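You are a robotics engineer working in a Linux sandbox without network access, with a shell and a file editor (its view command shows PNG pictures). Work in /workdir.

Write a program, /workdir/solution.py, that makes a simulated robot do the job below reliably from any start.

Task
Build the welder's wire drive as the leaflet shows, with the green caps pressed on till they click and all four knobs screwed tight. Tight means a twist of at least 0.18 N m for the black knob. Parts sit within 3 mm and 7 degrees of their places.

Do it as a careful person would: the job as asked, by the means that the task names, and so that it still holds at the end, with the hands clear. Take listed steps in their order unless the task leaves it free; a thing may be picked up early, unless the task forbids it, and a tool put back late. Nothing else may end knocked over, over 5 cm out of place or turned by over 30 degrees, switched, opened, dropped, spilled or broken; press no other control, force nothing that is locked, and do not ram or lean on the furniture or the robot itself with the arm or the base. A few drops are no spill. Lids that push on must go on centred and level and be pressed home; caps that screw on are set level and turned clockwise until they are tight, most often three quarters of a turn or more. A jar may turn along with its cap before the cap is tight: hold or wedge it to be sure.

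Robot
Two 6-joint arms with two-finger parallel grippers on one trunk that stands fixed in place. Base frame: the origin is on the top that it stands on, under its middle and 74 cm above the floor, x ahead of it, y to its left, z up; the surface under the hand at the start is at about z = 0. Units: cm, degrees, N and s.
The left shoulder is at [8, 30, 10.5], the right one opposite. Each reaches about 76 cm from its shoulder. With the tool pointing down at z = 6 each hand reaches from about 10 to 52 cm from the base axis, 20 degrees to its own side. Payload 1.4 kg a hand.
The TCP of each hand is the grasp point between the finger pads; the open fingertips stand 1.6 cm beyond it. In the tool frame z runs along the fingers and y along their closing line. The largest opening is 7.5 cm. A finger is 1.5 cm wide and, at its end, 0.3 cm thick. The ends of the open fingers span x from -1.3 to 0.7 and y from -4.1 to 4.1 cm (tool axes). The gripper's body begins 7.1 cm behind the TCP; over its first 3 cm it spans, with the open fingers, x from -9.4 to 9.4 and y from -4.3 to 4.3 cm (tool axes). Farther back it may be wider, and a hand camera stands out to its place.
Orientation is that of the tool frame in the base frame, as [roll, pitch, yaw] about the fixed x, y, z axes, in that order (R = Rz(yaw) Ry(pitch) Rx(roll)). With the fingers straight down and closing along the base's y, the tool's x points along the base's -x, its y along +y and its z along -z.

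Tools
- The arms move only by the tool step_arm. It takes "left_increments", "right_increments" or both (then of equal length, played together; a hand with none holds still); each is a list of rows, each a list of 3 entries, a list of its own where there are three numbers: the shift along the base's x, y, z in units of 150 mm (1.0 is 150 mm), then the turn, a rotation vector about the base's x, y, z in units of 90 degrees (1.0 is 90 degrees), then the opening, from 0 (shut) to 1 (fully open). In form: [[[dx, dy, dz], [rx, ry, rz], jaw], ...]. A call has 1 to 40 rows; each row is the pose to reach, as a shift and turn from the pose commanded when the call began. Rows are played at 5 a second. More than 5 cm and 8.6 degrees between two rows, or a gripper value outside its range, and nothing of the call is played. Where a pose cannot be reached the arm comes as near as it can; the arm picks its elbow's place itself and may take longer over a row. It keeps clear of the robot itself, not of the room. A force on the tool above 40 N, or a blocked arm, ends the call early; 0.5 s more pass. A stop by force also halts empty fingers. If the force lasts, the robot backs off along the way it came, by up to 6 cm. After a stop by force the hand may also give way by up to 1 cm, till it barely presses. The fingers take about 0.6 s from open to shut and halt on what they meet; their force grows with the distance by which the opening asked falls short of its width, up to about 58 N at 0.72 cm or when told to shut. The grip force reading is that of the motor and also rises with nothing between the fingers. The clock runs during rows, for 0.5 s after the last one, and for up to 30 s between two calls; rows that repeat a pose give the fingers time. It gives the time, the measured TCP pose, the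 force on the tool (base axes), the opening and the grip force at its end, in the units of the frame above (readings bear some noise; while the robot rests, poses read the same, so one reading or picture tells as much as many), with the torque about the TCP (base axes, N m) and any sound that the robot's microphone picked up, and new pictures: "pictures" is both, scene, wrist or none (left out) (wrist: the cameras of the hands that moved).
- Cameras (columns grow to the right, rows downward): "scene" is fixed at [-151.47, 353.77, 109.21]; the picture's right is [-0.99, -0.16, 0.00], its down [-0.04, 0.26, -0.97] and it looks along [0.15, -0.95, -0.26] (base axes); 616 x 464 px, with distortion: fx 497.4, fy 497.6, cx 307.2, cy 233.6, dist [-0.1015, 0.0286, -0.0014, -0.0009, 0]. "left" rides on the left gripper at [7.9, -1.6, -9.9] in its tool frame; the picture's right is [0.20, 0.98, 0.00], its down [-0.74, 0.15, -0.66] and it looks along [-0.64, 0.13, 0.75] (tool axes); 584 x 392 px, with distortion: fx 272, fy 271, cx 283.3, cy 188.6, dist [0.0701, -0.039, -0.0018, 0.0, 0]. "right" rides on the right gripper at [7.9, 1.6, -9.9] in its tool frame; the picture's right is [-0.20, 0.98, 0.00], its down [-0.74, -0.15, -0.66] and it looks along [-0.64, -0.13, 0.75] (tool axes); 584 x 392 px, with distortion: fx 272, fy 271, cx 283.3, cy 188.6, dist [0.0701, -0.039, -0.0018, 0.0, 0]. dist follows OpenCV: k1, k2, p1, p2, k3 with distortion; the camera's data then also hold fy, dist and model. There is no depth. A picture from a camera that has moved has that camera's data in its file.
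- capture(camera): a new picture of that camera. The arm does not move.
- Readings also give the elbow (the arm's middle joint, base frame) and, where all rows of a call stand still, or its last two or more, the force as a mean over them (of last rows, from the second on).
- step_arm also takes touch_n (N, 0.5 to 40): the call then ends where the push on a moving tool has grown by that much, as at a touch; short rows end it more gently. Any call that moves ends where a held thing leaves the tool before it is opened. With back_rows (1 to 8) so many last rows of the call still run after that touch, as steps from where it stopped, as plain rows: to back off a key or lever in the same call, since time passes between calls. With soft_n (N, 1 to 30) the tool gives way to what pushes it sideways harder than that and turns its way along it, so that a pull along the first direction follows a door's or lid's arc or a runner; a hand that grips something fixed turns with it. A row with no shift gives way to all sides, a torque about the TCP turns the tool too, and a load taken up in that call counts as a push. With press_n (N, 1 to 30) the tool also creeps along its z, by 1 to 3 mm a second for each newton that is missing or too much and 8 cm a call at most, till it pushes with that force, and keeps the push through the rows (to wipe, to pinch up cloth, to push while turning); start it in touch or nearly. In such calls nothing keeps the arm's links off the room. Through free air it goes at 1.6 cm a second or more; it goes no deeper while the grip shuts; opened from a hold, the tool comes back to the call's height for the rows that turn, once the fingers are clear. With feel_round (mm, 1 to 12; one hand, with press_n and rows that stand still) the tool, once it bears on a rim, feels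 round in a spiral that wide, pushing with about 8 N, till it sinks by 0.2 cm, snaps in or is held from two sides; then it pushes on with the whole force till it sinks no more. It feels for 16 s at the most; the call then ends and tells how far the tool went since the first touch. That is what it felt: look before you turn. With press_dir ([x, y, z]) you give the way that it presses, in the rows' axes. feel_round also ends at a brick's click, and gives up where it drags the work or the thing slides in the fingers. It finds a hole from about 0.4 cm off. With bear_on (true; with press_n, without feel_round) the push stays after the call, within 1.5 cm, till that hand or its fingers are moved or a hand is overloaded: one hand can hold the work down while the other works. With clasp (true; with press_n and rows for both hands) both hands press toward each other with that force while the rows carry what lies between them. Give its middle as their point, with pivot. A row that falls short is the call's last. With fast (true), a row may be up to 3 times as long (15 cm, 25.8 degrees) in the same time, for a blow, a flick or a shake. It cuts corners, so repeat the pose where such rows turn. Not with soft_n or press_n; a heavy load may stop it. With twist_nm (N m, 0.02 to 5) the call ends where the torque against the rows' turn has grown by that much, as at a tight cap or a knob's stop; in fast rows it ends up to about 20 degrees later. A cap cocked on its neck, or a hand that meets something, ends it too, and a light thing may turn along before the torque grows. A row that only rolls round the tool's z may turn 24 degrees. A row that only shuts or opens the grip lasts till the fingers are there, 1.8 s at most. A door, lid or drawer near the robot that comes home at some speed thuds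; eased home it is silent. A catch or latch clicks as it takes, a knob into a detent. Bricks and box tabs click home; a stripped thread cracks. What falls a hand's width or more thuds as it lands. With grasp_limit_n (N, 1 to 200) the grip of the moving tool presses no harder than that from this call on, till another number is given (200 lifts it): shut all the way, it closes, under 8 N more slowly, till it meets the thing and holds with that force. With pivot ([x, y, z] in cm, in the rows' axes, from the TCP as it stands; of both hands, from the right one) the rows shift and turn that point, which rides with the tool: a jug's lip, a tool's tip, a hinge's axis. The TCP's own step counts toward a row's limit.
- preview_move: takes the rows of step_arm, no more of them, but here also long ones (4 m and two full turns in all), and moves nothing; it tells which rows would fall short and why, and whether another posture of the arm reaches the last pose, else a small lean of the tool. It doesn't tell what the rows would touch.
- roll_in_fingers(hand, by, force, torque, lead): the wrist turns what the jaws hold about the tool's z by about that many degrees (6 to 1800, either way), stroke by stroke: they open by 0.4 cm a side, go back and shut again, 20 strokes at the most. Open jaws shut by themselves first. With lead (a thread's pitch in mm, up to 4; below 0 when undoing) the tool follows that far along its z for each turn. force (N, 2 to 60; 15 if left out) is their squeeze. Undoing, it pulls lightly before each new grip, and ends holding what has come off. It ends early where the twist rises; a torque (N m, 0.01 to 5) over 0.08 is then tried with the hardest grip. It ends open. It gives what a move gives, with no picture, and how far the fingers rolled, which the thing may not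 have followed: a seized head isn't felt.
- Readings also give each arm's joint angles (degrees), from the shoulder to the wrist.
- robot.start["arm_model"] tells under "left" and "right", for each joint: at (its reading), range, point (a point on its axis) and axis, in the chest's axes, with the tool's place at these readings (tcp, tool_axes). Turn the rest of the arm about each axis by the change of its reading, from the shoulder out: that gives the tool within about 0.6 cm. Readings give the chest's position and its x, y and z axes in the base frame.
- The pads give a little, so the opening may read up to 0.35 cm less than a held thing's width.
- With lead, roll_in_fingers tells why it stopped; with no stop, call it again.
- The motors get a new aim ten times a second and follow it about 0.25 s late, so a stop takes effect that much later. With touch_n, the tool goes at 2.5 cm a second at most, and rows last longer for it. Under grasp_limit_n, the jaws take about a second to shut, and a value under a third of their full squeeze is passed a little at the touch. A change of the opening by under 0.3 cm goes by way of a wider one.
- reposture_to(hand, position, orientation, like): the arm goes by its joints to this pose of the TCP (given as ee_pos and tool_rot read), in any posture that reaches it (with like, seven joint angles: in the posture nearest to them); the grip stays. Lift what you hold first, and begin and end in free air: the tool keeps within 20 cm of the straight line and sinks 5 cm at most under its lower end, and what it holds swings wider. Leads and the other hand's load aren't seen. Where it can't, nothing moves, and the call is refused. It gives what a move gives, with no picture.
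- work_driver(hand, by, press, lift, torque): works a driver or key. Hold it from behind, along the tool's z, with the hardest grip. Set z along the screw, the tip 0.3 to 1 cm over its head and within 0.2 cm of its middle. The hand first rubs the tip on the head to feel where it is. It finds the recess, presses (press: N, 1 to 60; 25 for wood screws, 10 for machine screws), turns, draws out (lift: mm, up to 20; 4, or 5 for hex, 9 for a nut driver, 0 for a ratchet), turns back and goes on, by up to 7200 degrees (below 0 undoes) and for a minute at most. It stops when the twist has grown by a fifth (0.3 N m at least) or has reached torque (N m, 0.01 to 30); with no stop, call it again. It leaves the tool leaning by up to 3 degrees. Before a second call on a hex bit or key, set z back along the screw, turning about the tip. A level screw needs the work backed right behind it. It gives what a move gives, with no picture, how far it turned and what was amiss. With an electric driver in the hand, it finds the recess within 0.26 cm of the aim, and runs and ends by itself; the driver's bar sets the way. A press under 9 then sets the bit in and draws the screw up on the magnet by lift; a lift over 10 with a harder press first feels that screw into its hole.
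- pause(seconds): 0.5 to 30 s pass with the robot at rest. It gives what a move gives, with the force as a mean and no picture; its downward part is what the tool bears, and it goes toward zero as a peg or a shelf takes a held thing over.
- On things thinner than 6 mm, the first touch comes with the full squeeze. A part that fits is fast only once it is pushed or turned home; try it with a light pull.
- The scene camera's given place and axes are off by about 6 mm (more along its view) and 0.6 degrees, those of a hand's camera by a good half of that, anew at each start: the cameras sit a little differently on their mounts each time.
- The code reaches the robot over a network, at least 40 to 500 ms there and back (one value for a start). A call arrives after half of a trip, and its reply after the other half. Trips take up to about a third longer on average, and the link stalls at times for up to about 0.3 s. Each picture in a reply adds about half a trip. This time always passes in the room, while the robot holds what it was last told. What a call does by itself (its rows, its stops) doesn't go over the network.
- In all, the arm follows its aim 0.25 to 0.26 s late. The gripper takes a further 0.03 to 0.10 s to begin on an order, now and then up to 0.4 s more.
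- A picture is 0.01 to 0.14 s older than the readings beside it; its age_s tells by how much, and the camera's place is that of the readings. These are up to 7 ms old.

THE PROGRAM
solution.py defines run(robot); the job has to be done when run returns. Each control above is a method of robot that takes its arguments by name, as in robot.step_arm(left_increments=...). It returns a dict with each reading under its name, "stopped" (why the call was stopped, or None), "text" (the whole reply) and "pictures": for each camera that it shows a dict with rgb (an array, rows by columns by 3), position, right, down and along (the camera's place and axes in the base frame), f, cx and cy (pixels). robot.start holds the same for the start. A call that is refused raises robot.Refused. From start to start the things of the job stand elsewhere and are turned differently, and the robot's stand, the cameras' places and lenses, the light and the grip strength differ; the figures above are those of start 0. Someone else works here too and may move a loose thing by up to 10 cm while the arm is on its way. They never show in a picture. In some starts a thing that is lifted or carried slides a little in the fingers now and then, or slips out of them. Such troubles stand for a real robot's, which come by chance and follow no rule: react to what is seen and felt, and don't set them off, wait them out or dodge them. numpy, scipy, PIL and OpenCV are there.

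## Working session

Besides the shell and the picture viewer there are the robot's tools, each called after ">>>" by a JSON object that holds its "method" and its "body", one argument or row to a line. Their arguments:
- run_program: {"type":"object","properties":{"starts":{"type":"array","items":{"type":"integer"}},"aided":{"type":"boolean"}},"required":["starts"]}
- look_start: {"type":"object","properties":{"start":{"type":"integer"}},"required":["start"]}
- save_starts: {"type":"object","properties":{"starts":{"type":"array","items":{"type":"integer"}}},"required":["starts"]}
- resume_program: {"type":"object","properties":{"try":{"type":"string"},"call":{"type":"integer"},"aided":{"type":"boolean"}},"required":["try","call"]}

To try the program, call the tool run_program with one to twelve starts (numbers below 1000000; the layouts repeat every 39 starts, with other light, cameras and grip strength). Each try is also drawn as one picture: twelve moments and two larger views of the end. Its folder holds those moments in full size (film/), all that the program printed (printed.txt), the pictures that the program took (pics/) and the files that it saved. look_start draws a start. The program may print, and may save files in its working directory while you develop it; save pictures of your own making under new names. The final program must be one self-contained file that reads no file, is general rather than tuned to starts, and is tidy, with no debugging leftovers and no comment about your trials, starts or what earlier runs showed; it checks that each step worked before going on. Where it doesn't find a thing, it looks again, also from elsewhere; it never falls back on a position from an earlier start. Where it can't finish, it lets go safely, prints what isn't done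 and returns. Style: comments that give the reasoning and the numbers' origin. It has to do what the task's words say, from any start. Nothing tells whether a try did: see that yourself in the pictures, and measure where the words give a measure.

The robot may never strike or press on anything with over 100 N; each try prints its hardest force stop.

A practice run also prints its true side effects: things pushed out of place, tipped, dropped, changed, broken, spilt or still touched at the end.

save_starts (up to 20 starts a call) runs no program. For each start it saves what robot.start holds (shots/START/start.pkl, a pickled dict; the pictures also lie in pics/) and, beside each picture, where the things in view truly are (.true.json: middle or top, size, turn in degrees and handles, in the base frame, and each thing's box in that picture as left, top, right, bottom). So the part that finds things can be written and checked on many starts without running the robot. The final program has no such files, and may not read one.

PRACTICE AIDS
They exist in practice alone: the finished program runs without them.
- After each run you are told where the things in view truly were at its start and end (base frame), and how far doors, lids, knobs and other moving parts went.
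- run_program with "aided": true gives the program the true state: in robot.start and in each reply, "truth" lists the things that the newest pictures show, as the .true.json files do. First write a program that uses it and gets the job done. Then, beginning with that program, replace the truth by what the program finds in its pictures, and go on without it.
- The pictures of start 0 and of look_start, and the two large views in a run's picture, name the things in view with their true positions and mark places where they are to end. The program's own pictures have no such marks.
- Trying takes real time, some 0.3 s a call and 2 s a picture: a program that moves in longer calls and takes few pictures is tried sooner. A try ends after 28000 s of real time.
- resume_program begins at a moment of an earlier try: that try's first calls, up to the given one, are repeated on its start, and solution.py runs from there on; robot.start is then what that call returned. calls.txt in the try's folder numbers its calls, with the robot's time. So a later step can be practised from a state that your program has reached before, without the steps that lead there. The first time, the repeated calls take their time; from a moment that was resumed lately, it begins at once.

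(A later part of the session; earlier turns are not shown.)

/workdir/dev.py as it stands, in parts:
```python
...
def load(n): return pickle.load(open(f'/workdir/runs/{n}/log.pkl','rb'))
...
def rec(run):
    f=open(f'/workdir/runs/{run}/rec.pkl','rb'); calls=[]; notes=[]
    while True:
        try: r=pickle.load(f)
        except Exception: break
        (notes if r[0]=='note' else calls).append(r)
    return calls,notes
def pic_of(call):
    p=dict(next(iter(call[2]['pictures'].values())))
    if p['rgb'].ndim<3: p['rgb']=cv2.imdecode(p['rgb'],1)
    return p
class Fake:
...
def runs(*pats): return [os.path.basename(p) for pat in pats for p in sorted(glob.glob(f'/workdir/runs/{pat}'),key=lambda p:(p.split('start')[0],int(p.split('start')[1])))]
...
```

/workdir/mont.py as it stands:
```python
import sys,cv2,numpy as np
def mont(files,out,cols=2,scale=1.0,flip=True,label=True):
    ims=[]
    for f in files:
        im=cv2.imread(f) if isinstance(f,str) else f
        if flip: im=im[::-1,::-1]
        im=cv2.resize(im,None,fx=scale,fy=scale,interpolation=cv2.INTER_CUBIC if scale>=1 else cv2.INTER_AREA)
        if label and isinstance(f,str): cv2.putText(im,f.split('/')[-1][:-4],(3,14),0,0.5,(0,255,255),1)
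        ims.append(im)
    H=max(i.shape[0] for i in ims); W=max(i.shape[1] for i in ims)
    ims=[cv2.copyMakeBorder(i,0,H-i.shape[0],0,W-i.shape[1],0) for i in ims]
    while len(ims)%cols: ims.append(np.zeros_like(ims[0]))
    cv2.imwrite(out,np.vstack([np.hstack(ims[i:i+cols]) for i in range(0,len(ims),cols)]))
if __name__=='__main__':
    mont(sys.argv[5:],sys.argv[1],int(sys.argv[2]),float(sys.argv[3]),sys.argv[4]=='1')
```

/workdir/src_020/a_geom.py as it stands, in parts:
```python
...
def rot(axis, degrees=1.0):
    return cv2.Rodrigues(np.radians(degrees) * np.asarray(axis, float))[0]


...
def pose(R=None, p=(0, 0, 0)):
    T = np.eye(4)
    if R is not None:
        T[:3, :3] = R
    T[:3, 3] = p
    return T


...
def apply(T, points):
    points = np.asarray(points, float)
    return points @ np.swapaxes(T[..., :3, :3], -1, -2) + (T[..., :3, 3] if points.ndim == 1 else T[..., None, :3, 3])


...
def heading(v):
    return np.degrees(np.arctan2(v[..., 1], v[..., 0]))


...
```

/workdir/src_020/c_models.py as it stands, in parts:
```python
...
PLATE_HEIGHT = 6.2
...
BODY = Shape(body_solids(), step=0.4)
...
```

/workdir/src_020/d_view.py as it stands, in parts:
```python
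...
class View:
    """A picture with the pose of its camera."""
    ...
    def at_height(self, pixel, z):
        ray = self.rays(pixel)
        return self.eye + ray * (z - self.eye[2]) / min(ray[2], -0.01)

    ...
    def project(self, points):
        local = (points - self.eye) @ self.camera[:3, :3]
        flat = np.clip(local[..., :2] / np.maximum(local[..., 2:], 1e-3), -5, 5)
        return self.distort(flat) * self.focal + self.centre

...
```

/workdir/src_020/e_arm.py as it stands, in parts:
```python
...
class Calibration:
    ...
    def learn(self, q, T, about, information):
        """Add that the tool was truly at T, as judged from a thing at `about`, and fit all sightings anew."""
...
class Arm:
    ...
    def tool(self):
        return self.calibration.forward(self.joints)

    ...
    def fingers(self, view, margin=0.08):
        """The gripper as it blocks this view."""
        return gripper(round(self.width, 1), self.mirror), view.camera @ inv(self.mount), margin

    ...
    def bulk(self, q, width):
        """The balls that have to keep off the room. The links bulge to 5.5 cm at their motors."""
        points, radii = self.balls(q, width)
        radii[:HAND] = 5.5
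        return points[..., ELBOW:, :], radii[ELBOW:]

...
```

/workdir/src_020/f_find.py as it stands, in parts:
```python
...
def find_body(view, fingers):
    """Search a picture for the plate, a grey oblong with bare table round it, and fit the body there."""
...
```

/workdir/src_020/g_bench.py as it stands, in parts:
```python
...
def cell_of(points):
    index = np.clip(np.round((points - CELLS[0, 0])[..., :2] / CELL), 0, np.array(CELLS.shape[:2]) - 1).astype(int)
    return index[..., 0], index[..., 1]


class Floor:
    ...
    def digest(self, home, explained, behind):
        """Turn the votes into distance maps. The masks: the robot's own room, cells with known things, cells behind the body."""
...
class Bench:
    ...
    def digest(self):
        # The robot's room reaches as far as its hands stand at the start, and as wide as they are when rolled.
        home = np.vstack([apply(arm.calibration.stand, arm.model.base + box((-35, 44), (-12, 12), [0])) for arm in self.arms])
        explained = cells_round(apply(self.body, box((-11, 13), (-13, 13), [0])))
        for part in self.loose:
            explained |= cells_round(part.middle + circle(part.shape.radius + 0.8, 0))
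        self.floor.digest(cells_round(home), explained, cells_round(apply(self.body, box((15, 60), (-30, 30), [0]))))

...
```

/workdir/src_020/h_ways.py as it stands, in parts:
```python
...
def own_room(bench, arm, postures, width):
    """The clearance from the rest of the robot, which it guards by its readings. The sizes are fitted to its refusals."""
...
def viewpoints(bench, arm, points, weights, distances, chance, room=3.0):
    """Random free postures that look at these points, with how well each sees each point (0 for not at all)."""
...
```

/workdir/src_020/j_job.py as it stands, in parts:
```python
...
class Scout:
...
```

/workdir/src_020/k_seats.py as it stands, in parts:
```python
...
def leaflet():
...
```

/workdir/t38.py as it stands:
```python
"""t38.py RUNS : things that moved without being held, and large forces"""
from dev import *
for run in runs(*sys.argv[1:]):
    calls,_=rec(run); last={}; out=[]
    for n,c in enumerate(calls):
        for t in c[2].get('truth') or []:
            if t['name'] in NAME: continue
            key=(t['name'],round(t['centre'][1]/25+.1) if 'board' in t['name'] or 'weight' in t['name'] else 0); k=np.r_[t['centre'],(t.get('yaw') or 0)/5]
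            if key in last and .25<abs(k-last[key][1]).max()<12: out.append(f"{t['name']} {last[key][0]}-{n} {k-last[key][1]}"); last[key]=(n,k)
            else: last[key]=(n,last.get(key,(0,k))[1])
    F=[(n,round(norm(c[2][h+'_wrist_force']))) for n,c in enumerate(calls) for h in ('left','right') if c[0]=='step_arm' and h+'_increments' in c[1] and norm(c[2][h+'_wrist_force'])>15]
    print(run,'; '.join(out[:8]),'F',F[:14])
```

>>> {"method": "run_program", "body": {
  "starts": [1,2,3,5,6,7,8,9,18,19,23,24],
  "aided": true
}}

```text
start 1: the program ran to its end; ended at 1854 s after 985 calls; force stops 0; side effects: none; picture: runs/020_start1/film.png
truly, at the start (base frame, cm): white drive gear middle [17.1, 44.1, 0.6], turned 146.0 degrees; grooved steel roller middle [43.7, 46.7, 0.6], turned -70.0 degrees; blue pressure arm middle [29.1, 43.0, 2.2], turned -85.0 degrees; red tensioner middle [32.7, 28.9, 1.9], turned -5.0 degrees; black pressure roller middle [34.8, 46.5, 0.6], turned 143.0 degrees; yellow wire guide middle [50.7, 29.9, 0.6], turned 87.0 degrees; white drive gear middle [30.3, 19.7, 1.5], turned -81.0 degrees; grooved steel roller middle [32.8, -23.7, 1.5], turned 18.0 degrees; red tensioner middle [44.4, -34.8, 1.0], turned 113.0 degrees; yellow wire guide middle [51.6, -33.5, 1.4], turned 177.0 degrees; brass pinion middle [46.4, 10.3, 1.2], turned 179.0 degrees; green axle cap middle [39.6, 21.5, 1.6], turned -122.0 degrees; black knob middle [50.9, 36.9, 1.3], turned -88.0 degrees; black knob middle [47.7, 4.1, 0.9], turned -48.0 degrees; green axle cap middle [32.6, -30.9, 1.6], turned 165.0 degrees; black knob middle [39.8, -18.8, 1.8], turned 116.0 degrees
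truly, at the end (base frame, cm): black knob middle [35.7, -3.2, 9.5], turned -33.0 degrees; drive parts board middle [34.5, 30.0, 0.5], turned -90.0 degrees; drive parts board middle [34.5, -20.0, 0.5], turned -90.0 degrees
truly, parts that move: brown carton back top flap turns from 90 (shut) to 0 (open) degrees: 0 at the start, 0 to 0 on the way, 0 at the end; brown carton back wall turns from 90 (shut) to 0 (open) degrees: 178 at the start, 178 to 178 on the way, 178 at the end
ALL DONE

start 2: the program ran to its end; ended at 778 s after 506 calls; force stops 1, the hardest at 40 N; side effects: none; picture: runs/020_start2/film.png
truly, at the start (base frame, cm): white drive gear middle [17.4, -11.5, 0.6], turned -53.0 degrees; grooved steel roller middle [49.2, 6.4, 0.6], turned 134.0 degrees; blue pressure arm middle [47.9, -14.9, 2.6], turned -70.0 degrees; yellow wire guide middle [39.7, -12.3, 2.3], turned -14.0 degrees; white drive gear middle [17.1, -28.2, 0.6], turned -51.0 degrees; grooved steel roller middle [51.7, -71.3, 0.6], turned 163.0 degrees; yellow wire guide middle [48.6, -46.4, 0.6], turned -19.0 degrees; brass pinion middle [48.1, -5.9, 2.1], turned -36.0 degrees; black knob middle [48.6, -26.2, 0.9], turned -103.0 degrees; wire drive body middle [33.5, -35.0, 4.9], turned -90.0 degrees; contact tip box middle [53.5, 20.0, 1.4], turned -90.0 degrees; orange spatter blanket middle [24.5, 38.9, 2.3], its own corners [[22.6, 40.0, 0.1], [19.7, 25.6, 2.7], [24.0, 37.9, 6.7], [31.9, 54.5, 0.6]], 24% lying open; leaflet middle [62.5, -35.0, 13.3], turned -90.0 degrees; drive parts board middle [34.5, -10.0, 0.5], turned -90.0 degrees; gas nozzle box middle [61.5, 20.0, 1.8], turned -90.0 degrees; blanket weight middle [32.4, 58.5,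 2.3], turned -90.0 degrees
truly, at the end (base frame, cm): blue pressure arm middle [34.4, -29.0, 7.9], turned -122.0 degrees; wire drive body middle [33.5, -35.0, 4.9], turned -90.0 degrees; orange spatter blanket middle [24.5, 38.9, 2.3], its own corners [[22.6, 40.0, 0.1], [19.7, 25.6, 2.7], [24.0, 37.9, 6.7], [31.9, 54.5, 0.6]], 24% lying open; leaflet middle [62.5, -35.0, 13.3], turned -90.0 degrees; contact tip box middle [53.5, 20.0, 1.4], turned -90.0 degrees
truly, parts that move: brown carton left bottom flap turns from 90 (shut) to 0 (open) degrees: 0 at the start, 0 to 0 on the way, 0 at the end; brown carton left wall turns from 90 (shut) to 0 (open) degrees: 2 at the start, 2 to 2 on the way, 2 at the end; brown carton back bottom flap turns from 90 (shut) to 0 (open) degrees: 0 at the start, 0 to 0 on the way, 0 at the end; brown carton back wall turns from 90 (shut) to 0 (open) degrees: 178 at the start, 178 to 178 on the way, 178 at the end
EXC dev limit

start 3: the program ran to its end; ended at 1792 s after 973 calls; force stops 0; side effects: none; picture: runs/020_start3/film.png
truly, at the start (base frame, cm): white drive gear middle [19.5, 15.5, 1.2], turned -58.0 degrees; grooved steel roller middle [28.3, 26.2, 0.6], turned -109.0 degrees; blue pressure arm middle [48.9, -8.7, 1.7], turned -94.0 degrees; red tensioner middle [41.4, 12.0, 1.9], turned 159.0 degrees; blue pressure arm middle [43.6, -51.3, 2.3], turned -60.0 degrees; black pressure roller middle [52.1, -54.7, 0.6], turned 34.0 degrees; brass pinion middle [17.6, 7.2, 1.2], turned 58.0 degrees; orange middle guide middle [46.8, -22.0, 1.4], turned -37.0 degrees; black knob middle [47.5, 13.0, 1.8], turned -42.0 degrees; green axle cap middle [30.9, -41.2, 1.6], turned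 117.0 degrees; black knob middle [48.4, -17.0, 0.9], turned -117.0 degrees; drive parts board middle [34.1, -39.3, 0.5], turned -85.0 degrees; wire drive body middle [33.5, -15.0, 4.9], turned -90.0 degrees; contact tip box middle [53.5, 40.0, 1.4], turned -90.0 degrees; drive parts board middle [34.5, 10.0, 0.5], turned -90.0 degrees; gas nozzle box middle [61.5, 40.0, 1.8], turned -90.0 degrees
truly, at the end (base frame, cm): white drive gear middle [29.3, -11.5, 6.8], turned 30.0 degrees; grooved steel roller middle [29.3, -11.4, 8.0], turned 102.0 degrees; grooved steel roller middle [29.3, -18.6, 8.0], turned 156.0 degrees; brass pinion middle [26.8, -15.0, 7.4], turned 39.0 degrees; black knob middle [29.3, -18.6, 9.6], turned -135.0 degrees; black knob middle [29.3, -11.4, 9.6], turned -165.0 degrees; wire drive body middle [33.4, -15.0, 4.9], turned -90.0 degrees; drive parts board middle [34.1, -39.3, 0.5], turned -85.0 degrees; drive parts board middle [34.5, 10.0, 0.5], turned -90.0 degrees; contact tip box middle [53.5, 40.0, 1.4], turned -90.0 degrees
truly, parts that move: brown carton left bottom flap turns from 90 (shut) to 0 (open) degrees: 0 at the start, 0 to 0 on the way, 0 at the end; brown carton back bottom flap turns from 90 (shut) to 0 (open) degrees: 0 at the start, 0 to 0 on the way, 0 at the end; brown carton front bottom flap turns from 90 (shut) to 0 (open) degrees: 0 at the start, 0 to 0 on the way, 0 at the end
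ALL DONE

start 5: the program ran to its end; ended at 23 s after 10 calls; force stops 0; side effects: none; picture: runs/020_start5/film.png
truly, at the start (base frame, cm): white drive gear middle [41.4, -19.5, 1.5], turned -179.0 degrees; blue pressure arm middle [15.8, 5.6, 1.7], turned 130.0 degrees; yellow wire guide middle [18.8, -41.3, 1.4], turned 29.0 degrees; white drive gear middle [17.5, -28.4, 0.6], turned 167.0 degrees; grooved steel roller middle [22.6, -75.2, 0.6], turned 120.0 degrees; blue pressure arm middle [46.6, -57.1, 2.6], turned 148.0 degrees; red tensioner middle [49.8, -67.3, 1.4], turned -55.0 degrees; yellow wire guide middle [21.7, -65.0, 2.3], turned -135.0 degrees; brass pinion middle [33.1, -1.5, 2.1], turned -83.0 degrees; orange middle guide middle [21.9, -50.9, 2.3], turned -113.0 degrees; black knob middle [47.8, -29.6, 0.9], turned -177.0 degrees; green axle cap middle [31.1, -46.2, 0.7], turned -174.0 degrees; black knob middle [47.0, -74.3, 0.9], turned -98.0 degrees; black knob middle [23.8, -58.2, 1.8], turned -177.0 degrees; drive parts board middle [34.5, -60.0, 0.5], turned -90.0 degrees; contact tip box middle [53.5, 20.0, 1.4], turned -90.0 degrees
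truly, at the end (base frame, cm): white drive gear middle [41.4, -19.5, 1.5], turned -179.0 degrees; blue pressure arm middle [15.8, 5.6, 1.7], turned 130.0 degrees; white drive gear middle [17.5, -28.4, 0.6], turned 167.0 degrees; brass pinion middle [33.1, -1.5, 2.1], turned -83.0 degrees; wire drive body middle [33.5, -35.0, 4.9], turned -90.0 degrees; orange spatter blanket middle [24.5, 38.9, 2.3], its own corners [[22.6, 40.0, 0.1], [19.7, 25.6, 2.7], [24.0, 37.9, 6.7], [31.9, 54.5, 0.6]], 24% lying open; leaflet middle [62.3, -33.0, 13.3], turned -90.0 degrees
EXC no hand sees the drive's body well enough

start 6: the program ran to its end; ended at 1923 s after 1077 calls; force stops 0; side effects: none; picture: runs/020_start6/film.png
truly, at the start (base frame, cm): white drive gear middle [32.3, 25.1, 1.5], turned -127.0 degrees; grooved steel roller middle [34.0, 46.6, 0.6], turned 93.0 degrees; blue pressure arm middle [52.3, 28.6, 1.7], turned 37.0 degrees; red tensioner middle [16.3, 40.0, 1.0], turned -36.0 degrees; yellow wire guide middle [39.0, 34.3, 2.3], turned 118.0 degrees; grooved steel roller middle [38.6, -22.5, 1.5], turned 101.0 degrees; blue pressure arm middle [46.6, -16.2, 2.6], turned 76.0 degrees; black pressure roller middle [54.1, -26.9, 0.6], turned 49.0 degrees; brass pinion middle [57.0, 43.4, 1.2], turned 26.0 degrees; orange middle guide middle [47.4, 3.1, 1.4], turned -117.0 degrees; green axle cap middle [46.3, -28.3, 1.6], turned -90.0 degrees; black knob middle [44.8, -35.1, 0.9], turned -148.0 degrees; drive parts board middle [34.5, 30.0, 0.5], turned -90.0 degrees; drive parts board middle [34.5, -20.0, 0.5], turned -90.0 degrees; red tape gun middle [50.9, -45.0, 2.9], turned 0.0 degrees; wire drive body middle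 [33.5, 5.0, 4.9], turned -90.0 degrees
truly, at the end (base frame, cm): white drive gear middle [29.2, 1.4, 6.8], turned 165.0 degrees; grooved steel roller middle [29.2, 1.4, 8.0], turned 165.0 degrees; blue pressure arm middle [34.4, 11.0, 7.9], turned -120.0 degrees; red tensioner middle [36.9, 1.4, 7.2], turned -91.0 degrees; black pressure roller middle [33.0, 8.6, 8.0], turned 89.0 degrees; yellow wire guide middle [31.3, 12.6, 7.6], turned -91.0 degrees; white drive gear middle [29.3, 8.6, 6.8], turned -165.0 degrees; grooved steel roller middle [29.3, 8.6, 8.0], turned -170.0 degrees; blue pressure arm middle [34.4, -1.1, 7.9], turned 120.0 degrees; red tensioner middle [36.8, 8.6, 7.2], turned -89.0 degrees; black pressure roller middle [33.0, 1.4, 8.0], turned 66.0 degrees; yellow wire guide middle [31.1, -2.6, 7.6], turned 90.0 degrees; brass pinion middle [26.7, 5.0, 7.4], turned -8.0 degrees; orange middle guide middle [31.2, 5.0, 7.6], turned -92.0 degrees; green axle cap middle [33.0, 8.5, 9.5], turned -150.0 degrees; black knob middle [35.7, 13.2, 9.5], turned 37.0 degrees
truly, parts that move: brown carton left top flap turns from 90 (shut) to 0 (open) degrees: 0 at the start, 0 to 0 on the way, 0 at the end
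ALL DONE

start 7: the program ran to its end; ended at 1979 s after 1050 calls; force stops 0; side effects: none; picture: runs/020_start7/film.png
truly, at the start (base frame, cm): grooved steel roller middle [31.0, 37.4, 0.6], turned -123.0 degrees; blue pressure arm middle [42.3, 11.1, 2.6], turned -107.0 degrees; red tensioner middle [21.8, 36.4, 1.0], turned 103.0 degrees; black pressure roller middle [35.6, 21.7, 1.5], turned -161.0 degrees; white drive gear middle [37.6, -30.4, 1.5], turned 83.0 degrees; grooved steel roller middle [19.7, -30.7, 1.3], turned 148.0 degrees; blue pressure arm middle [29.6, -39.4, 2.6], turned -77.0 degrees; red tensioner middle [42.1, -45.2, 1.0], turned 108.0 degrees; black pressure roller middle [29.1, -46.8, 0.6], turned -99.0 degrees; brass pinion middle [39.8, 30.5, 2.1], turned -13.0 degrees; orange middle guide middle [49.4, -23.6, 0.6], turned 94.0 degrees; black knob middle [34.6, -36.1, 1.8], turned 73.0 degrees; drive parts board middle [34.1, -29.1, 0.5], turned -89.0 degrees; drive parts board middle [34.5, 20.0, 0.5], turned -90.0 degrees; contact tip box middle [53.5, 50.0, 1.4], turned -90.0 degrees; wire drive body middle [33.5, -5.0, 4.9], turned -90.0 degrees
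truly, at the end (base frame, cm): white drive gear middle [29.3, -1.4, 6.8], turned 165.0 degrees; grooved steel roller middle [29.4, -1.4, 8.0], turned -49.0 degrees; blue pressure arm middle [34.4, 1.0, 7.9], turned -121.0 degrees; black pressure roller middle [32.9, -1.5, 8.0], turned -154.0 degrees; yellow wire guide middle [31.2, 2.6, 7.6], turned -90.0 degrees; red tensioner middle [36.8, -1.4, 7.2], turned -90.0 degrees; brass pinion middle [26.7, -5.0, 7.4], turned -63.0 degrees; orange middle guide middle [31.3, -5.0, 7.6], turned 91.0 degrees; black knob middle [29.3, -1.4, 9.6], turned 60.0 degrees; black knob middle [35.7, 3.2, 9.5], turned -111.0 degrees; green axle cap middle [32.9, -1.4, 9.4], turned -112.0 degrees; drive parts board middle [34.1, -29.1, 0.5], turned -89.0 degrees; drive parts board middle [34.6, 20.0, 0.5], turned -90.0 degrees
truly, parts that move: brown carton left top flap turns from 90 (shut) to 0 (open) degrees: 0 at the start, 0 to 0 on the way, 0 at the end; brown carton left wall turns from 90 (shut) to 0 (open) degrees: 2 at the start, 2 to 2 on the way, 2 at the end
ALL DONE

start 8: the program ran to its end; ended at 737 s after 384 calls; force stops 0; side effects: none; picture: runs/020_start8/film.png
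truly, at the start (base frame, cm): white drive gear middle [28.6, 18.9, 1.5], turned -164.0 degrees; grooved steel roller middle [39.3, 15.0, 1.5], turned 39.0 degrees; blue pressure arm middle [18.1, 39.2, 1.7], turned 101.0 degrees; black pressure roller middle [40.5, 40.7, 0.6], turned 135.0 degrees; yellow wire guide middle [30.7, 39.9, 1.4], turned 169.0 degrees; white drive gear middle [51.7, -39.2, 0.6], turned -8.0 degrees; grooved steel roller middle [47.2, -15.1, 1.5], turned -89.0 degrees; brass pinion middle [37.2, 32.1, 2.1], turned 116.0 degrees; orange middle guide middle [41.9, -37.4, 0.6], turned 179.0 degrees; green axle cap middle [47.6, 14.1, 1.6], turned 14.0 degrees; green axle cap middle [46.2, -6.6, 0.7], turned 97.0 degrees; drive parts board middle [34.5, 25.0, 0.5], turned -90.0 degrees; drive parts board middle [34.5, -25.0, 0.5], turned -90.0 degrees; red tape gun middle [50.9, -50.0, 2.9], turned 0.0 degrees; contact tip box middle [53.5, 55.0, 1.4], turned -90.0 degrees; wire drive body middle [33.5, 0.0, 4.9], turned -90.0 degrees
truly, at the end (base frame, cm): blue pressure arm middle [34.3, 6.0, 7.9], turned -123.0 degrees; yellow wire guide middle [31.2, -7.6, 7.6], turned 89.0 degrees; white drive gear middle [29.3, -3.6, 6.8], turned -165.0 degrees; grooved steel roller middle [47.2, -15.2, 1.5], turned -89.0 degrees; blue pressure arm middle [34.4, -6.1, 7.9], turned 122.0 degrees; red tensioner middle [36.8, -3.6, 7.2], turned -90.0 degrees; green axle cap middle [46.2, -6.6, 0.7], turned 97.0 degrees; black knob middle [16.8, -37.9, 0.9], turned 86.0 degrees; drive parts board middle [34.5, 25.0, 0.5], turned -90.0 degrees; drive parts board middle [34.5, -25.0, 0.5], turned -90.0 degrees
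EXC dev limit

start 9: the program ran to its end; ended at 2503 s after 1697 calls; force stops 0; side effects: none; picture: runs/020_start9/film.png
truly, at the start (base frame, cm): blue pressure arm middle [41.6, 16.2, 2.6], turned 34.0 degrees; red tensioner middle [46.0, -5.5, 1.0], turned -14.0 degrees; yellow wire guide middle [51.9, 12.1, 1.4], turned -52.0 degrees; grooved steel roller middle [40.6, -46.9, 1.5], turned 97.0 degrees; blue pressure arm middle [43.4, -31.7, 2.6], turned -54.0 degrees; red tensioner middle [52.0, -45.5, 1.0], turned -21.0 degrees; orange middle guide middle [39.8, -53.6, 1.4], turned 77.0 degrees; black knob middle [49.2, 27.2, 0.9], turned -48.0 degrees; drive parts board middle [34.5, -40.0, 0.5], turned -90.0 degrees; wire drive body middle [33.5, -15.0, 4.9], turned -90.0 degrees; contact tip box middle [53.5, 40.0, 1.4], turned -90.0 degrees; drive parts board middle [34.5, 10.0, 0.5], turned -90.0 degrees; leaflet middle [61.8, -16.0, 13.3], turned -87.0 degrees; gas nozzle box middle [61.5, 40.0, 1.8], turned -90.0 degrees; drive roller box middle [69.5, 40.0, 1.6], turned -90.0 degrees; orange spatter blanket middle [24.5, 58.9, 2.3], its own corners [[22.6, 60.0, 0.1], [19.7, 45.6, 2.7], [24.0, 57.9, 6.7], [31.9, 74.5, 0.6]], 24% lying open
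truly, at the end (base frame, cm): 
truly, parts that move: brown carton left bottom flap turns from 90 (shut) to 0 (open) degrees: 0 at the start, 0 to 0 on the way, 0 at the end; brown carton left wall turns from 90 (shut) to 0 (open) degrees: 2 at the start, 2 to 2 on the way, 2 at the end; brown carton left top flap turns from 90 (shut) to 0 (open) degrees: 0 at the start, 0 to 0 on the way, 0 at the end; brown carton back top flap turns from 90 (shut) to 0 (open) degrees: 0 at the start, 0 to 0 on the way, 0 at the end; brown carton back wall turns from 90 (shut) to 0 (open) degrees: 178 at the start, 178 to 178 on the way, 178 at the end; brown carton back bottom flap turns from 90 (shut) to 0 (open) degrees: 0 at the start, 0 to 0 on the way, 0 at the end
EXC dev limit

start 18: the program ran to its end; ended at 15 s after 8 calls; force stops 0; side effects: none; picture: runs/020_start18/film.png
truly, at the start (base frame, cm): white drive gear middle [35.8, -9.0, 1.5], turned 76.0 degrees; blue pressure arm middle [28.4, -18.1, 2.6], turned -167.0 degrees; red tensioner middle [42.5, -16.6, 1.9], turned -145.0 degrees; blue pressure arm middle [44.5, -51.9, 2.6], turned -117.0 degrees; brass pinion middle [48.0, -1.6, 2.1], turned -78.0 degrees; black knob middle [48.6, -27.6, 0.9], turned -82.0 degrees; wire drive body middle [33.5, -35.0, 4.9], turned -90.0 degrees; contact tip box middle [53.5, 20.0, 1.4], turned -90.0 degrees; orange spatter blanket middle [24.5, 38.9, 2.3], its own corners [[22.6, 40.0, 0.1], [19.7, 25.6, 2.7], [24.0, 37.9, 6.7], [31.9, 54.5, 0.6]], 24% lying open; leaflet middle [62.5, -35.0, 13.3], turned -90.0 degrees; drive parts board middle [34.5, -10.0, 0.5], turned -90.0 degrees; gas nozzle box middle [61.5, 20.0, 1.8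], turned -90.0 degrees; blanket weight middle [32.4, 58.5, 2.3], turned -90.0 degrees; drive roller box middle [69.5, 20.0, 1.6], turned -90.0 degrees; red blanket tray middle [58.0, 55.0, 1.5], turned -90.0 degrees; drive parts board middle [34.5, -60.0, 0.5], turned -90.0 degrees
truly, at the end (base frame, cm): blue pressure arm middle [28.4, -18.1, 2.6], turned -167.0 degrees; wire drive body middle [33.5, -35.0, 4.9], turned -90.0 degrees; orange spatter blanket middle [24.5, 38.9, 2.3], its own corners [[22.6, 40.0, 0.1], [19.7, 25.6, 2.7], [24.0, 37.9, 6.7], [31.9, 54.5, 0.6]], 24% lying open; leaflet middle [62.5, -35.0, 13.3], turned -90.0 degrees; contact tip box middle [53.5, 20.0, 1.4], turned -90.0 degrees; drive parts board middle [34.5, -10.0, 0.5], turned -90.0 degrees
EXC no hand sees the drive's body well enough

start 19: the program ran to its end; ended at 1998 s after 999 calls; force stops 0; side effects: none; picture: runs/020_start19/film.png
truly, at the start (base frame, cm): white drive gear middle [35.9, 34.0, 0.6], turned 98.0 degrees; blue pressure arm middle [15.0, 29.8, 1.7], turned 96.0 degrees; red tensioner middle [42.7, 36.9, 1.0], turned -159.0 degrees; yellow wire guide middle [44.6, 11.2, 2.3], turned 116.0 degrees; white drive gear middle [28.3, -42.4, 1.2], turned -92.0 degrees; grooved steel roller middle [32.5, -21.3, 1.5], turned -73.0 degrees; red tensioner middle [47.0, -21.5, 1.9], turned -23.0 degrees; black pressure roller middle [52.4, -38.5, 0.6], turned -168.0 degrees; brass pinion middle [49.1, 25.4, 1.9], turned 148.0 degrees; green axle cap middle [46.1, -8.7, 0.7], turned 129.0 degrees; black knob middle [35.3, -28.5, 1.8], turned 178.0 degrees; black knob middle [48.6, -44.6, 0.9], turned 42.0 degrees; drive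 parts board middle [34.5, -30.0, 0.5], turned -90.0 degrees; drive parts board middle [34.5, 20.0, 0.5], turned -90.0 degrees; contact tip box middle [53.5, 50.0, 1.4], turned -90.0 degrees; wire drive body middle [33.5, -5.0, 4.9], turned -90.0 degrees
truly, at the end (base frame, cm): white drive gear middle [29.3, -1.4, 6.8], turned -120.0 degrees; grooved steel roller middle [29.3, -1.4, 8.0], turned -75.0 degrees; blue pressure arm middle [34.4, 1.1, 7.9], turned -121.0 degrees; red tensioner middle [36.9, -1.4, 7.2], turned -90.0 degrees; black pressure roller middle [32.9, -1.5, 8.0], turned -144.0 degrees; yellow wire guide middle [31.2, 2.6, 7.6], turned -91.0 degrees; brass pinion middle [26.8, -5.0, 7.4], turned -156.0 degrees; black knob middle [29.3, -1.4, 9.6], turned 180.0 degrees; black knob middle [35.7, 3.2, 9.5], turned -6.0 degrees; green axle cap middle [32.9, -1.4, 9.4], turned 3.0 degrees; drive parts board middle [34.5, -30.0, 0.5], turned -90.0 degrees; drive parts board middle [34.5, 20.0, 0.5], turned -90.0 degrees
truly, parts that move: brown carton left bottom flap turns from 90 (shut) to 0 (open) degrees: 0 at the start, 0 to 0 on the way, 0 at the end; brown carton back bottom flap turns from 90 (shut) to 0 (open) degrees: 0 at the start, 0 to 0 on the way, 0 at the end; brown carton back wall turns from 90 (shut) to 0 (open) degrees: 178 at the start, 178 to 178 on the way, 178 at the end; brown carton front bottom flap turns from 90 (shut) to 0 (open) degrees: 0 at the start, 0 to 0 on the way, 0 at the end; brown carton left wall turns from 90 (shut) to 0 (open) degrees: 2 at the start, 2 to 2 on the way, 2 at the end
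ALL DONE

start 23: the program ran to its end; ended at 15 s after 8 calls; force stops 0; side effects: none; picture: runs/020_start23/film.png
truly, at the start (base frame, cm): red tensioner middle [32.0, -26.7, 1.9], turned 69.0 degrees; blue pressure arm middle [58.5, -72.1, 1.7], turned -123.0 degrees; black knob middle [48.2, -37.0, 0.9], turned -169.0 degrees; black knob middle [47.0, -25.8, 1.8], turned 174.0 degrees; black knob middle [47.8, -53.1, 0.9], turned -131.0 degrees; drive parts board middle [34.5, -20.0, 0.5], turned -90.0 degrees; orange spatter blanket middle [24.5, 28.9, 2.3], its own corners [[22.6, 30.0, 0.1], [19.7, 15.6, 2.7], [24.0, 27.9, 6.7], [31.9, 44.5, 0.6]], 24% lying open; wire drive body middle [33.5, -45.0, 4.9], turned -90.0 degrees; blanket weight middle [32.4, 48.5, 2.3], turned -90.0 degrees; leaflet middle [61.6, -43.1, 13.3], turned -89.0 degrees; contact tip box middle [53.5, 10.0, 1.4], turned -90.0 degrees; red blanket tray middle [58.0, 45.0, 1.5], turned -90.0 degrees; blanket weight middle [25.1, 49.3, 2.3], turned -90.0 degrees; blanket weight middle [17.9, 48.5, 2.3], turned -90.0 degrees; gas nozzle box middle [61.5, 10.0, 1.8], turned -90.0 degrees; weight rack middle [21.5, 57.5, 0.9], turned -90.0 degrees
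truly, at the end (base frame, cm): wire drive body middle [33.5, -45.0, 4.9], turned -90.0 degrees; orange spatter blanket middle [24.5, 28.9, 2.3], its own corners [[22.6, 30.0, 0.1], [19.7, 15.6, 2.7], [24.0, 27.9, 6.7], [31.9, 44.5, 0.6]], 24% lying open; drive parts board middle [34.5, -20.0, 0.5], turned -90.0 degrees; leaflet middle [61.6, -43.1, 13.3], turned -89.0 degrees; blanket weight middle [32.4, 48.5, 2.3], turned -90.0 degrees; blanket weight middle [25.1, 49.3, 2.3], turned -90.0 degrees
EXC no hand sees the drive's body well enough

start 24: the program ran to its end; ended at 1735 s after 951 calls; force stops 0; side effects: none; picture: runs/020_start24/film.png
truly, at the start (base frame, cm): grooved steel roller middle [45.7, 14.6, 1.5], turned -91.0 degrees; blue pressure arm middle [37.3, 8.1, 2.6], turned -5.0 degrees; black pressure roller middle [41.5, 26.0, 0.6], turned -17.0 degrees; red tensioner middle [43.7, -36.0, 1.9], turned -21.0 degrees; yellow wire guide middle [41.2, -42.8, 2.3], turned -72.0 degrees; brass pinion middle [52.1, 11.2, 1.2], turned -62.0 degrees; orange middle guide middle [47.3, -14.8, 1.4], turned 138.0 degrees; green axle cap middle [36.4, 23.6, 0.7], turned 28.0 degrees; green axle cap middle [35.5, -53.9, 0.7], turned 63.0 degrees; black knob middle [45.4, -55.1, 0.9], turned 17.0 degrees; drive parts board middle [34.5, -40.0, 0.5], turned -90.0 degrees; wire drive body middle [33.5, -15.0, 4.9], turned -90.0 degrees; contact tip box middle [53.5, 40.0, 1.4], turned -90.0 degrees; drive parts board middle [34.5, 10.0, 0.5], turned -90.0 degrees; leaflet middle [60.6, -15.0, 13.3], turned -90.0 degrees; gas nozzle box middle [61.5, 40.0, 1.8], turned -90.0 degrees
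truly, at the end (base frame, cm): grooved steel roller middle [29.3, -11.4, 8.0], turned -152.0 degrees; blue pressure arm middle [34.4, -9.0, 7.9], turned -120.0 degrees; red tensioner middle [36.9, -11.4, 7.2], turned -90.0 degrees; black pressure roller middle [33.0, -11.6, 8.0], turned -167.0 degrees; yellow wire guide middle [31.2, -7.4, 7.6], turned -89.0 degrees; white drive gear middle [29.3, -11.4, 6.8], turned -165.0 degrees; green axle cap middle [32.9, -11.5, 9.4], turned 30.0 degrees; black knob middle [35.7, -6.8, 9.5], turned -13.0 degrees; black knob middle [29.3, -11.4, 9.6], turned -59.0 degrees; wire drive body middle [33.5, -15.0, 4.9], turned -90.0 degrees; drive parts board middle [34.5, -40.0, 0.5], turned -90.0 degrees; leaflet middle [60.6, -15.0, 13.3], turned -90.0 degrees
truly, parts that move: brown carton left bottom flap turns from 90 (shut) to 0 (open) degrees: 0 at the start, 0 to 0 on the way, 0 at the end; brown carton back bottom flap turns from 90 (shut) to 0 (open) degrees: 0 at the start, 0 to 0 on the way, 0 at the end
ALL DONE
```

```bash
cd /workdir && python3 t38.py '020*'; for s in 5 18 23; do echo == $s; grep -v '^ ' runs/020_start$s/log.txt | cut -c1-200 | head -8; done; for s in 1 2 3 6 7 8 9 19 24; do echo == $s; grep -E 'TROUBLE|LOST|MOVED|SURVEY|END|thud' runs/020_start$s/log.txt | cut -d' ' -f1,4- | sed 's/TROUBLE the//' | cut -c1-110 | tr '\n' ';'; echo; done
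```

```text
020_start1  F []
020_start2 blanket weight 1-1 [-7.3  0.8  0.   0. ]; blanket weight 1-2 [ 7.3 -0.8  0.   0. ]; blanket weight 2-2 [-7.3  0.8  0.   0. ]; blanket weight 2-2 [-7.2 -0.8  0.   0. ] F []
020_start3 red tape gun 456-457 [ 0.  -0.3  0.  -0.2]; red tape gun 461-462 [-0.2 -0.7  0.   0.4] F []
020_start5 blanket weight 2-2 [-7.3  0.8  0.   0. ]; blanket weight 2-2 [-7.2 -0.8  0.   0. ] F []
020_start6  F [(575, 15)]
020_start7  F []
020_start8  F [(360, 19), (361, 16)]
020_start9  F []
020_start18 blanket weight 1-1 [-7.3  0.8  0.   0. ]; blanket weight 1-1 [-7.2 -0.8  0.   0. ]; blanket weight 2-2 [7.2 0.8 0.  0. ]; blanket weight 2-2 [-7.2 -0.8  0.   0. ] F []
020_start19  F []
020_start23 blanket weight 0-0 [-7.3  0.8  0.   0. ]; blanket weight 0-0 [-7.2 -0.8  0.   0. ]; blanket weight 1-1 [7.2 0.8 0.  0. ]; blanket weight 1-1 [-7.2 -0.8  0.   0. ]; blanket weight 2-2 [7.2 0.8 0.  0. ]; blanket weight 2-2 [-7.2 -0.8  0.   0. ]; blanket weight 3-3 [7.2 0.8 0.  0. ]; blanket weight 3-4 [ 7.3 -0.8  0.   0. ] F []
020_start24  F []
== 5
8 16s c2 Traceback (most recent call last):
<run_path>.Trouble: no hand sees the drive's body well enough

8 16s c2 END 0
== 18
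6 10s c1 Traceback (most recent call last):
<run_path>.Trouble: no hand sees the drive's body well enough

6 10s c1 END 0
== 23
6 10s c1 Traceback (most recent call last):
<run_path>.Trouble: no hand sees the drive's body well enough

6 10s c1 END 0
== 1
50 SURVEY ['right', 'left'] [] 20 22;312  yellow is not where it was;316  yellow is not where it was;318  yellow is not where it was;983 END 20;
== 2
28 SURVEY ['right'] [] 20 14;81  fingers missed the gear;82  right arm was stopped on its way: None;83  right arm was stopped on its way: None;92  fingers missed the gear;93  right arm was stopped on its way: None;94  right arm was stopped on its way: None;98  right arm was stopped on its way: stopped in row 34 (right hand): the arm was blocked (arm near the robot';109  fingers missed the gear;110  right arm was stopped on its way: None;114  right arm was stopped on its way: stopped in row 7 (right hand): the arm was blocked (arm near the robot';115  right arm was stopped on its way: None;121  fingers missed the gear;124  right arm was stopped on its way: stopped in row 14 (right hand): the arm was blocked (arm near the robot;499  fingers missed the roller;504  fingers missed the roller;  if s.last['time']-s.r.start['time']>LIMIT or open('log.txt').read().count('TROUBLE')>TROUBLES: raise Runtime;504 END 13;
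== 3
44 SURVEY ['right', 'left'] [] 20 20;460 TROUBLE step_arm was refused: row 6 steps farther than a row can; nothing moved;970 END 20;
== 6
62 SURVEY ['left', 'right'] [] 20 27;323  orange is not where it was;438  steel does not go in;501 TROUBLE no free way for the left arm;1075 END 20;
== 7
42 SURVEY ['right', 'left'] [] 20 19;232 TROUBLE no free way for the right arm;361  fingers missed the orange;369  fingers missed the orange;371  orange is not where it was;389  fingers missed the orange;518  right arm was stopped on its way: None;521  right arm was stopped on its way: None;522  right arm was stopped on its way: None;1047 END 20;
== 8
79 SURVEY ['right', 'left'] [] 20 32;336 re is no way to take the yellow;338 re is no way to take the yellow;340 re is no way to take the yellow;344 re is no way to take the yellow;346 re is no way to take the yellow;348 re is no way to take the yellow;362  fingers missed the yellow;364 re is no way to take the yellow;366 re is no way to take the yellow;370 re is no way to take the yellow;372 re is no way to take the yellow;374 re is no way to take the yellow;378 re is no way to take the yellow;380 re is no way to take the yellow;382 re is no way to take the yellow;  if s.last['time']-s.r.start['time']>LIMIT or open('log.txt').read().count('TROUBLE')>TROUBLES: raise Runtime;382 END 8;
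== 9
36 SURVEY ['right', 'left'] [] 20 17;124  arm is not where it was;489 TROUBLE no free way for the right arm;571  cap does not go in;667  cap does not go in;761  cap does not go in;850  cap does not go in;945  cap does not go in;1039  cap does not go in;1136  cap does not go in;1227  cap does not go in;1323  cap does not go in;1413  cap does not go in;1502  cap does not go in;1587  cap does not go in;1685  cap does not go in;  if s.last['time']-s.r.start['time']>LIMIT or open('log.txt').read().count('TROUBLE')>TROUBLES: raise Runtime;1695 END 15;
== 19
47 SURVEY ['right', 'left'] [] 20 21;172  fingers missed the arm;996 END 20;
== 24
46 SURVEY ['right', 'left'] [] 20 20;122  fingers missed the gear;727  knob is not where it was;949 END 20;
```

```bash
cd /workdir && cat calls.py see.py; for s in 5 18 23; do python3 calls.py 020_start$s 1-10 | cut -c1-220; cat runs/020_start$s/log.txt | tail -8; done
```

```text
from dev import *
calls,notes=rec(sys.argv[1])
for a in sys.argv[2:]:
  for n in range(int(a.split('-')[0]),int(a.split('-')[-1])+1):
    name,kw,o=calls[n]
    if name=='capture': print(n,'capture'); continue
    h='left' if 'left_increments' in kw or kw.get('hand')=='left' else 'right'; R=kw.get(h+'_increments')
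    print(n,name[:4],h[0],f"t{o['time']:.1f}",(f"{len(R)} rows {np.array(R[-1][0])*15} {(np.array(R[-1][1])*90).round(1)} j{R[-1][2]*7.5:.2f}" if R else ''),{k:v for k,v in kw.items() if 'incre' not in k} or '','->',np.array(o[h+'_ee_pos']),np.array(o[h+'_tool_rot']),'w',o[h+'_width'],o[h+'_finger_force'],'F',o[h+'_wrist_force'],o[h+'_torque'],(o['stopped'] or '')[:90])
  print()
"""see.py run n1 n2 ... : pictures (nearest at/after call n) with overlays; z suffix zooms on the fingertips"""
from dev import *
run=sys.argv[1]; calls,notes=rec(run); ims=[]; zoom=False
for a in sys.argv[2:]:
    if a=='z': zoom=True; continue
    ns=range(int(a.split('-')[0]),int(a.split('-')[-1])+1) if '-' in a else [next(i for i in range(int(a),len(calls)) if calls[i][0]=='capture')]
    for n in ns:
        if n>=len(calls) or calls[n][0]!='capture': continue
        p=pic_of(calls[n]); N={t:d for _,t,d in notes if isinstance(d,dict) and d.get('n')==n}; items=[]; cam=np.eye(4)
        if 'sight' in N:
            d=N['sight']; cam=d['camera']; B=[(SHAPES[k],T,-.03) for k,T in d['built']]+[(gripper(round(d['w'],1),MIR[d['h']]),cam@inv(d['mount']),0)]
            if d['held'] is not None: items.append((SHAPES[d['seat'][0]],d['held'],B[-1:],(255,0,255))); B.append((SHAPES[d['seat'][0]],d['held'],0))
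            else: items.append((SHAPES[d['seat'][0]],d['seat'][1],B,(0,255,255)))
            items.append((BODY,d['body'],B,(0,255,0)))
        elif 'notice' in N:
            d=N['notice']; cam=d['camera']; items=[(SHAPES[x[0]],x[1],[],(255,0,255)) for x in d['loose']]+[(SHAPES[x[0]],x[1],[],(0,255,255)) for x in d['built']]
        elif 'hold' in N:
            d=N['hold']; cam=d['mount']; items=[(SHAPES[d['kind']],d['T'],[(gripper(round(d['w'],1),MIR[d['h']]),np.eye(4),0)],(255,0,255))]
        if os.environ.get('RAW'): items=[]
        im=draw(View(p,cam),p['rgb'],items,2 if zoom else 1,(170,50,400,270) if zoom else None,.8); cv2.putText(im,str(n),(3,16),0,.6,(0,255,255),2); ims.append(im)
if os.path.exists('pics/m.png'): os.remove('pics/m.png')
mont(ims,'pics/m.png',min(4 if zoom else 3,len(ims)),1,False)
1 step r t4.2 17 rows [15.07 33.03 30.27] [  0.9 -75.1   1. ] j3.50  -> [ 33.89 -29.97  42.03] [-179.    74.5 -178.8] w 3.5 0.1 F [0.2, 0.1, -1.4] [-0.05, 0.0, 0.02] 
2 capture
3 step l t7.8 12 rows [-6.01  0.37 30.82] [  0.3 -75.8   0.2] j3.50  -> [33.92 30.1  41.97] [179.9  74.8 179.7] w 3.5 0.0 F [0.8, 1.1, 3.5] [-0.01, 0.05, -0.01] 
4 capture
5 step r t11.7 12 rows [ -7.9    0.   -22.08] [ 0. 60. -0.] j7.50  -> [ 25.98 -30.08  20.01] [-180.    15.7  179.8] w 7.5 0.1 F [0.5, 0.1, -0.1] [-0.04, -0.02, 0.0] 
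6 capture
7 step r t16.1 13 rows [ 6.91  8.85 -1.2 ] [  9.1  -6.6 -72.1] j7.50  -> [ 32.7  -21.25  18.64] [169.2  14.6 104.9] w 7.5 0.0 F [-1.1, -0.1, 0.4] [0.04, 0.01, 0.06] 
8 capture
9 step r t21.1 18 rows [ 0.99 -8.85 23.28] [-45.3 -45.   59.7] j7.50  -> [ 33.79 -30.02  41.79] [178.8  74.5 178.5] w 7.5 0.1 F [-0.6, 0.1, -1.1] [0.05, 0.01, -0.08] 
10 step l t22.9 5 rows [0. 0. 0.] [0. 0. 0.] j3.50  -> [33.93 30.1  41.95] [179.9  74.7 179.7] w 3.5 0.1 F [-0.3, 1.0, 1.1] [-0.03, 0.01, 0.0] 

  File "solution.py", line 2009, in build
    self.get_bearings()
    ~~~~~~~~~~~~~~~~~^^
  File "solution.py", line 1608, in get_bearings
    raise Trouble("no hand sees the drive's body well enough")
<run_path>.Trouble: no hand sees the drive's body well enough

8 16s c2 END 0
1 step r t3.1 12 rows [-6.19 -0.36 30.47] [ -0.3 -76.2  -0.3] j3.50  -> [ 33.9  -29.93  42.12] [179.4  74.6 179.5] w 3.5 0.2 F [-0.7, 0.0, -1.6] [0.0, -0.03, -0.05] 
2 capture
3 step l t6.5 12 rows [-6.08  0.42 31.27] [  0.3 -75.6   0.3] j3.50  -> [33.85 29.89 42.04] [-180.    74.8  179.8] w 3.5 0.1 F [-0.4, 0.7, -2.2] [0.01, -0.01, -0.04] 
4 capture
5 step r t10.0 11 rows [ -7.9   -0.   -22.09] [ 0. 60. -0.] j7.50  -> [ 26.09 -29.98  20.17] [-179.9   15.7 -179.8] w 7.5 0.1 F [0.3, 0.8, 0.3] [0.01, -0.02, -0.02] 
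6 capture
7 step r t13.7 11 rows [ 7.9   0.   22.09] [ -0. -60.   0.] j7.50  -> [ 34.09 -30.05  41.82] [-179.5   74.4 -179.5] w 7.5 0.1 F [0.4, 0.0, 0.4] [-0.03, 0.03, -0.01] 
8 step l t15.3 5 rows [0. 0. 0.] [0. 0. 0.] j3.50  -> [33.86 29.9  42.04] [-180.    74.8  179.8] w 3.5 0.1 F [0.5, 0.0, 0.0] [0.0, 0.0, 0.02] 
  File "solution.py", line 2009, in build
    self.get_bearings()
    ~~~~~~~~~~~~~~~~~^^
  File "solution.py", line 1608, in get_bearings
    raise Trouble("no hand sees the drive's body well enough")
<run_path>.Trouble: no hand sees the drive's body well enough

6 10s c1 END 0
1 step r t3.2 12 rows [-6.11 -0.3  30.46] [ -0.4 -76.4  -0. ] j3.50  -> [ 33.92 -30.07  42.08] [179.2  74.8 179.4] w 3.5 0.0 F [1.5, -1.7, 5.3] [0.04, 0.11, 0.05] 
2 capture
3 step l t6.4 12 rows [-5.87  0.34 31.17] [  0.3 -76.    0.1] j3.50  -> [33.89 30.12 41.8 ] [-179.5   74.7 -179.5] w 3.5 0.1 F [-0.3, -0.3, 0.4] [0.01, 0.0, 0.01] 
4 capture
5 step r t9.6 11 rows [ -7.9    0.   -22.08] [ 0. 60. -0.] j7.50  -> [ 26.33 -30.04  20.17] [-179.8   15.7 -179.9] w 7.5 0.1 F [-0.3, -0.6, 0.4] [-0.02, -0.01, 0.03] 
6 capture
7 step r t13.1 11 rows [ 7.9  -0.   22.08] [ -0. -60.   0.] j7.50  -> [ 33.94 -29.91  41.98] [179.2  74.4 179.4] w 7.5 0.0 F [-0.3, -0.7, -0.8] [0.03, 0.04, -0.03] 
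8 step l t14.7 5 rows [0. 0. 0.] [0. 0. 0.] j3.50  -> [33.89 30.13 41.8 ] [-179.5   74.7 -179.5] w 3.5 0.1 F [0.1, 0.1, 0.2] [-0.02, 0.01, -0.02] 
  File "solution.py", line 2009, in build
    self.get_bearings()
    ~~~~~~~~~~~~~~~~~^^
  File "solution.py", line 1608, in get_bearings
    raise Trouble("no hand sees the drive's body well enough")
<run_path>.Trouble: no hand sees the drive's body well enough

6 10s c1 END 0Traceback (most recent call last):
  File "/workdir/calls.py", line 5, in <module>
    name,kw,o=calls[n]
              ~~~~~^^^
IndexError: list index out of range
Traceback (most recent call last):
  File "/workdir/calls.py", line 5, in <module>
    name,kw,o=calls[n]
              ~~~~~^^^
IndexError: list index out of range
```

```bash
cd /workdir && cat > t39.py <<'E'
from dev import *
for run in runs(*sys.argv[1:]):
    calls,notes=rec(run); s=Scout(Fake(calls[0][2])); b=s.bench
    print(run,calls[0][2]['right_ee_pos'],calls[0][2]['left_ee_pos'])
    n=6; s.link.reply=calls[n-1][2]; arm=b.arms[0]; arm.aim=arm.joints; v=arm.view=View(pic_of(calls[n]),arm.tool@arm.mount); m=find_body(v,arm.fingers(v))
    if m.T is None: continue
    b.body=pose(rot(Z,heading(m.T[:3,0])),v.at_height(v.project(m.T[:3,3]),PLATE_HEIGHT)); s.learn(arm,v,m); b.digest()
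    points=apply(b.body,BODY.points[BODY.points[:,2]>-.2][::12])+.3*Z; arm.opening=7.5
    old=free_room
    def fr(bench,arm,postures,width):
        P,R=arm.bulk(postures,8); f=bench.floor; c=cell_of(P); z=P[...,2]
        T=dict(own=own_room(bench,arm,postures,8)+1,beyond=(-f.beyond[c]-R).min(1),low=(np.maximum(np.maximum(-f.blocked[c],.5*(z-1.5)-.87*f.blocked[c]),z-11)-R).min(1),tall=(np.maximum(-f.tall[c],.5*(z-1.5)-.87*f.tall[c])-R).min(1),card=(np.maximum(-0.9*f.leaflet[cell_of(P-0.5*z[...,None]*X)],z-27)-R).min(1))
        r=old(bench,arm,postures,width); print(len(r),{k:int((x>6).sum()) for k,x in T.items()},[(int((r>k).sum())) for k in (6,5,4,3)]); return r
    free_room=fr
    viewpoints(b,arm,points,np.ones(len(points)),(20,42),s.chance,6); free_room=old
E
python3 t39.py 020_start5 020_start18 020_start23 020_start2 020_start3; python3 - <<'E'
import pickle
for s in range(39):
    d=pickle.load(open(f'/workdir/shots/{s}/start.pkl','rb'))
    if abs(d['right_ee_pos'][1]+30)>3 or abs(d['left_ee_pos'][1]-30)>3 or abs(d['right_ee_pos'][0]-40)>3 or abs(d['right_ee_pos'][2]-12)>3: print(s,d['right_ee_pos'],d['left_ee_pos'])
E
```

```text
020_start5 [18.82, -63.02, 11.81] [39.9, 29.64, 11.25]
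020_start18 [40.09, -29.61, 11.62] [39.98, 29.61, 10.83]
020_start23 [40.0, -29.7, 11.62] [39.76, 29.67, 10.91]
020_start2 [39.9, -29.63, 11.9] [40.02, 29.64, 10.16]
020_start3 [39.87, -29.66, 11.88] [39.98, 29.67, 11.22]
4 [18.86, -62.97, 11.81] [39.92, 29.6, 11.24]
5 [18.82, -63.02, 11.81] [39.9, 29.64, 11.25]
26 [27.59, -45.64, 11.77] [39.65, 29.62, 11.85]
28 [22.88, -50.28, 11.86] [39.95, 29.62, 11.26]
30 [15.98, -53.65, 12.32] [39.8, 29.66, 12.52]
33 [18.78, -63.01, 11.87] [39.85, 29.67, 11.29]
```

```bash
cd /workdir && sed -i 's/^    free_room=fr/    import dev; dev.free_room=fr/; s/; free_room=old/; dev.free_room=old/' t39.py && python3 t39.py 020_start5 020_start18 020_start23 020_start2 020_start3
```

```text
020_start5 [18.82, -63.02, 11.81] [39.9, 29.64, 11.25]
120 {'own': 106, 'beyond': 6, 'low': 90, 'tall': 112, 'card': 120} [2, 6, 18, 23]
020_start18 [40.09, -29.61, 11.62] [39.98, 29.61, 10.83]
120 {'own': 108, 'beyond': 4, 'low': 92, 'tall': 112, 'card': 120} [0, 5, 13, 21]
020_start23 [40.0, -29.7, 11.62] [39.76, 29.67, 10.91]
120 {'own': 116, 'beyond': 0, 'low': 90, 'tall': 103, 'card': 120} [0, 0, 3, 8]
020_start2 [39.9, -29.63, 11.9] [40.02, 29.64, 10.16]
120 {'own': 109, 'beyond': 5, 'low': 92, 'tall': 113, 'card': 120} [1, 4, 16, 24]
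020_start3 [39.87, -29.66, 11.88] [39.98, 29.67, 11.22]
120 {'own': 112, 'beyond': 39, 'low': 92, 'tall': 116, 'card': 120} [10, 25, 51, 72]
```

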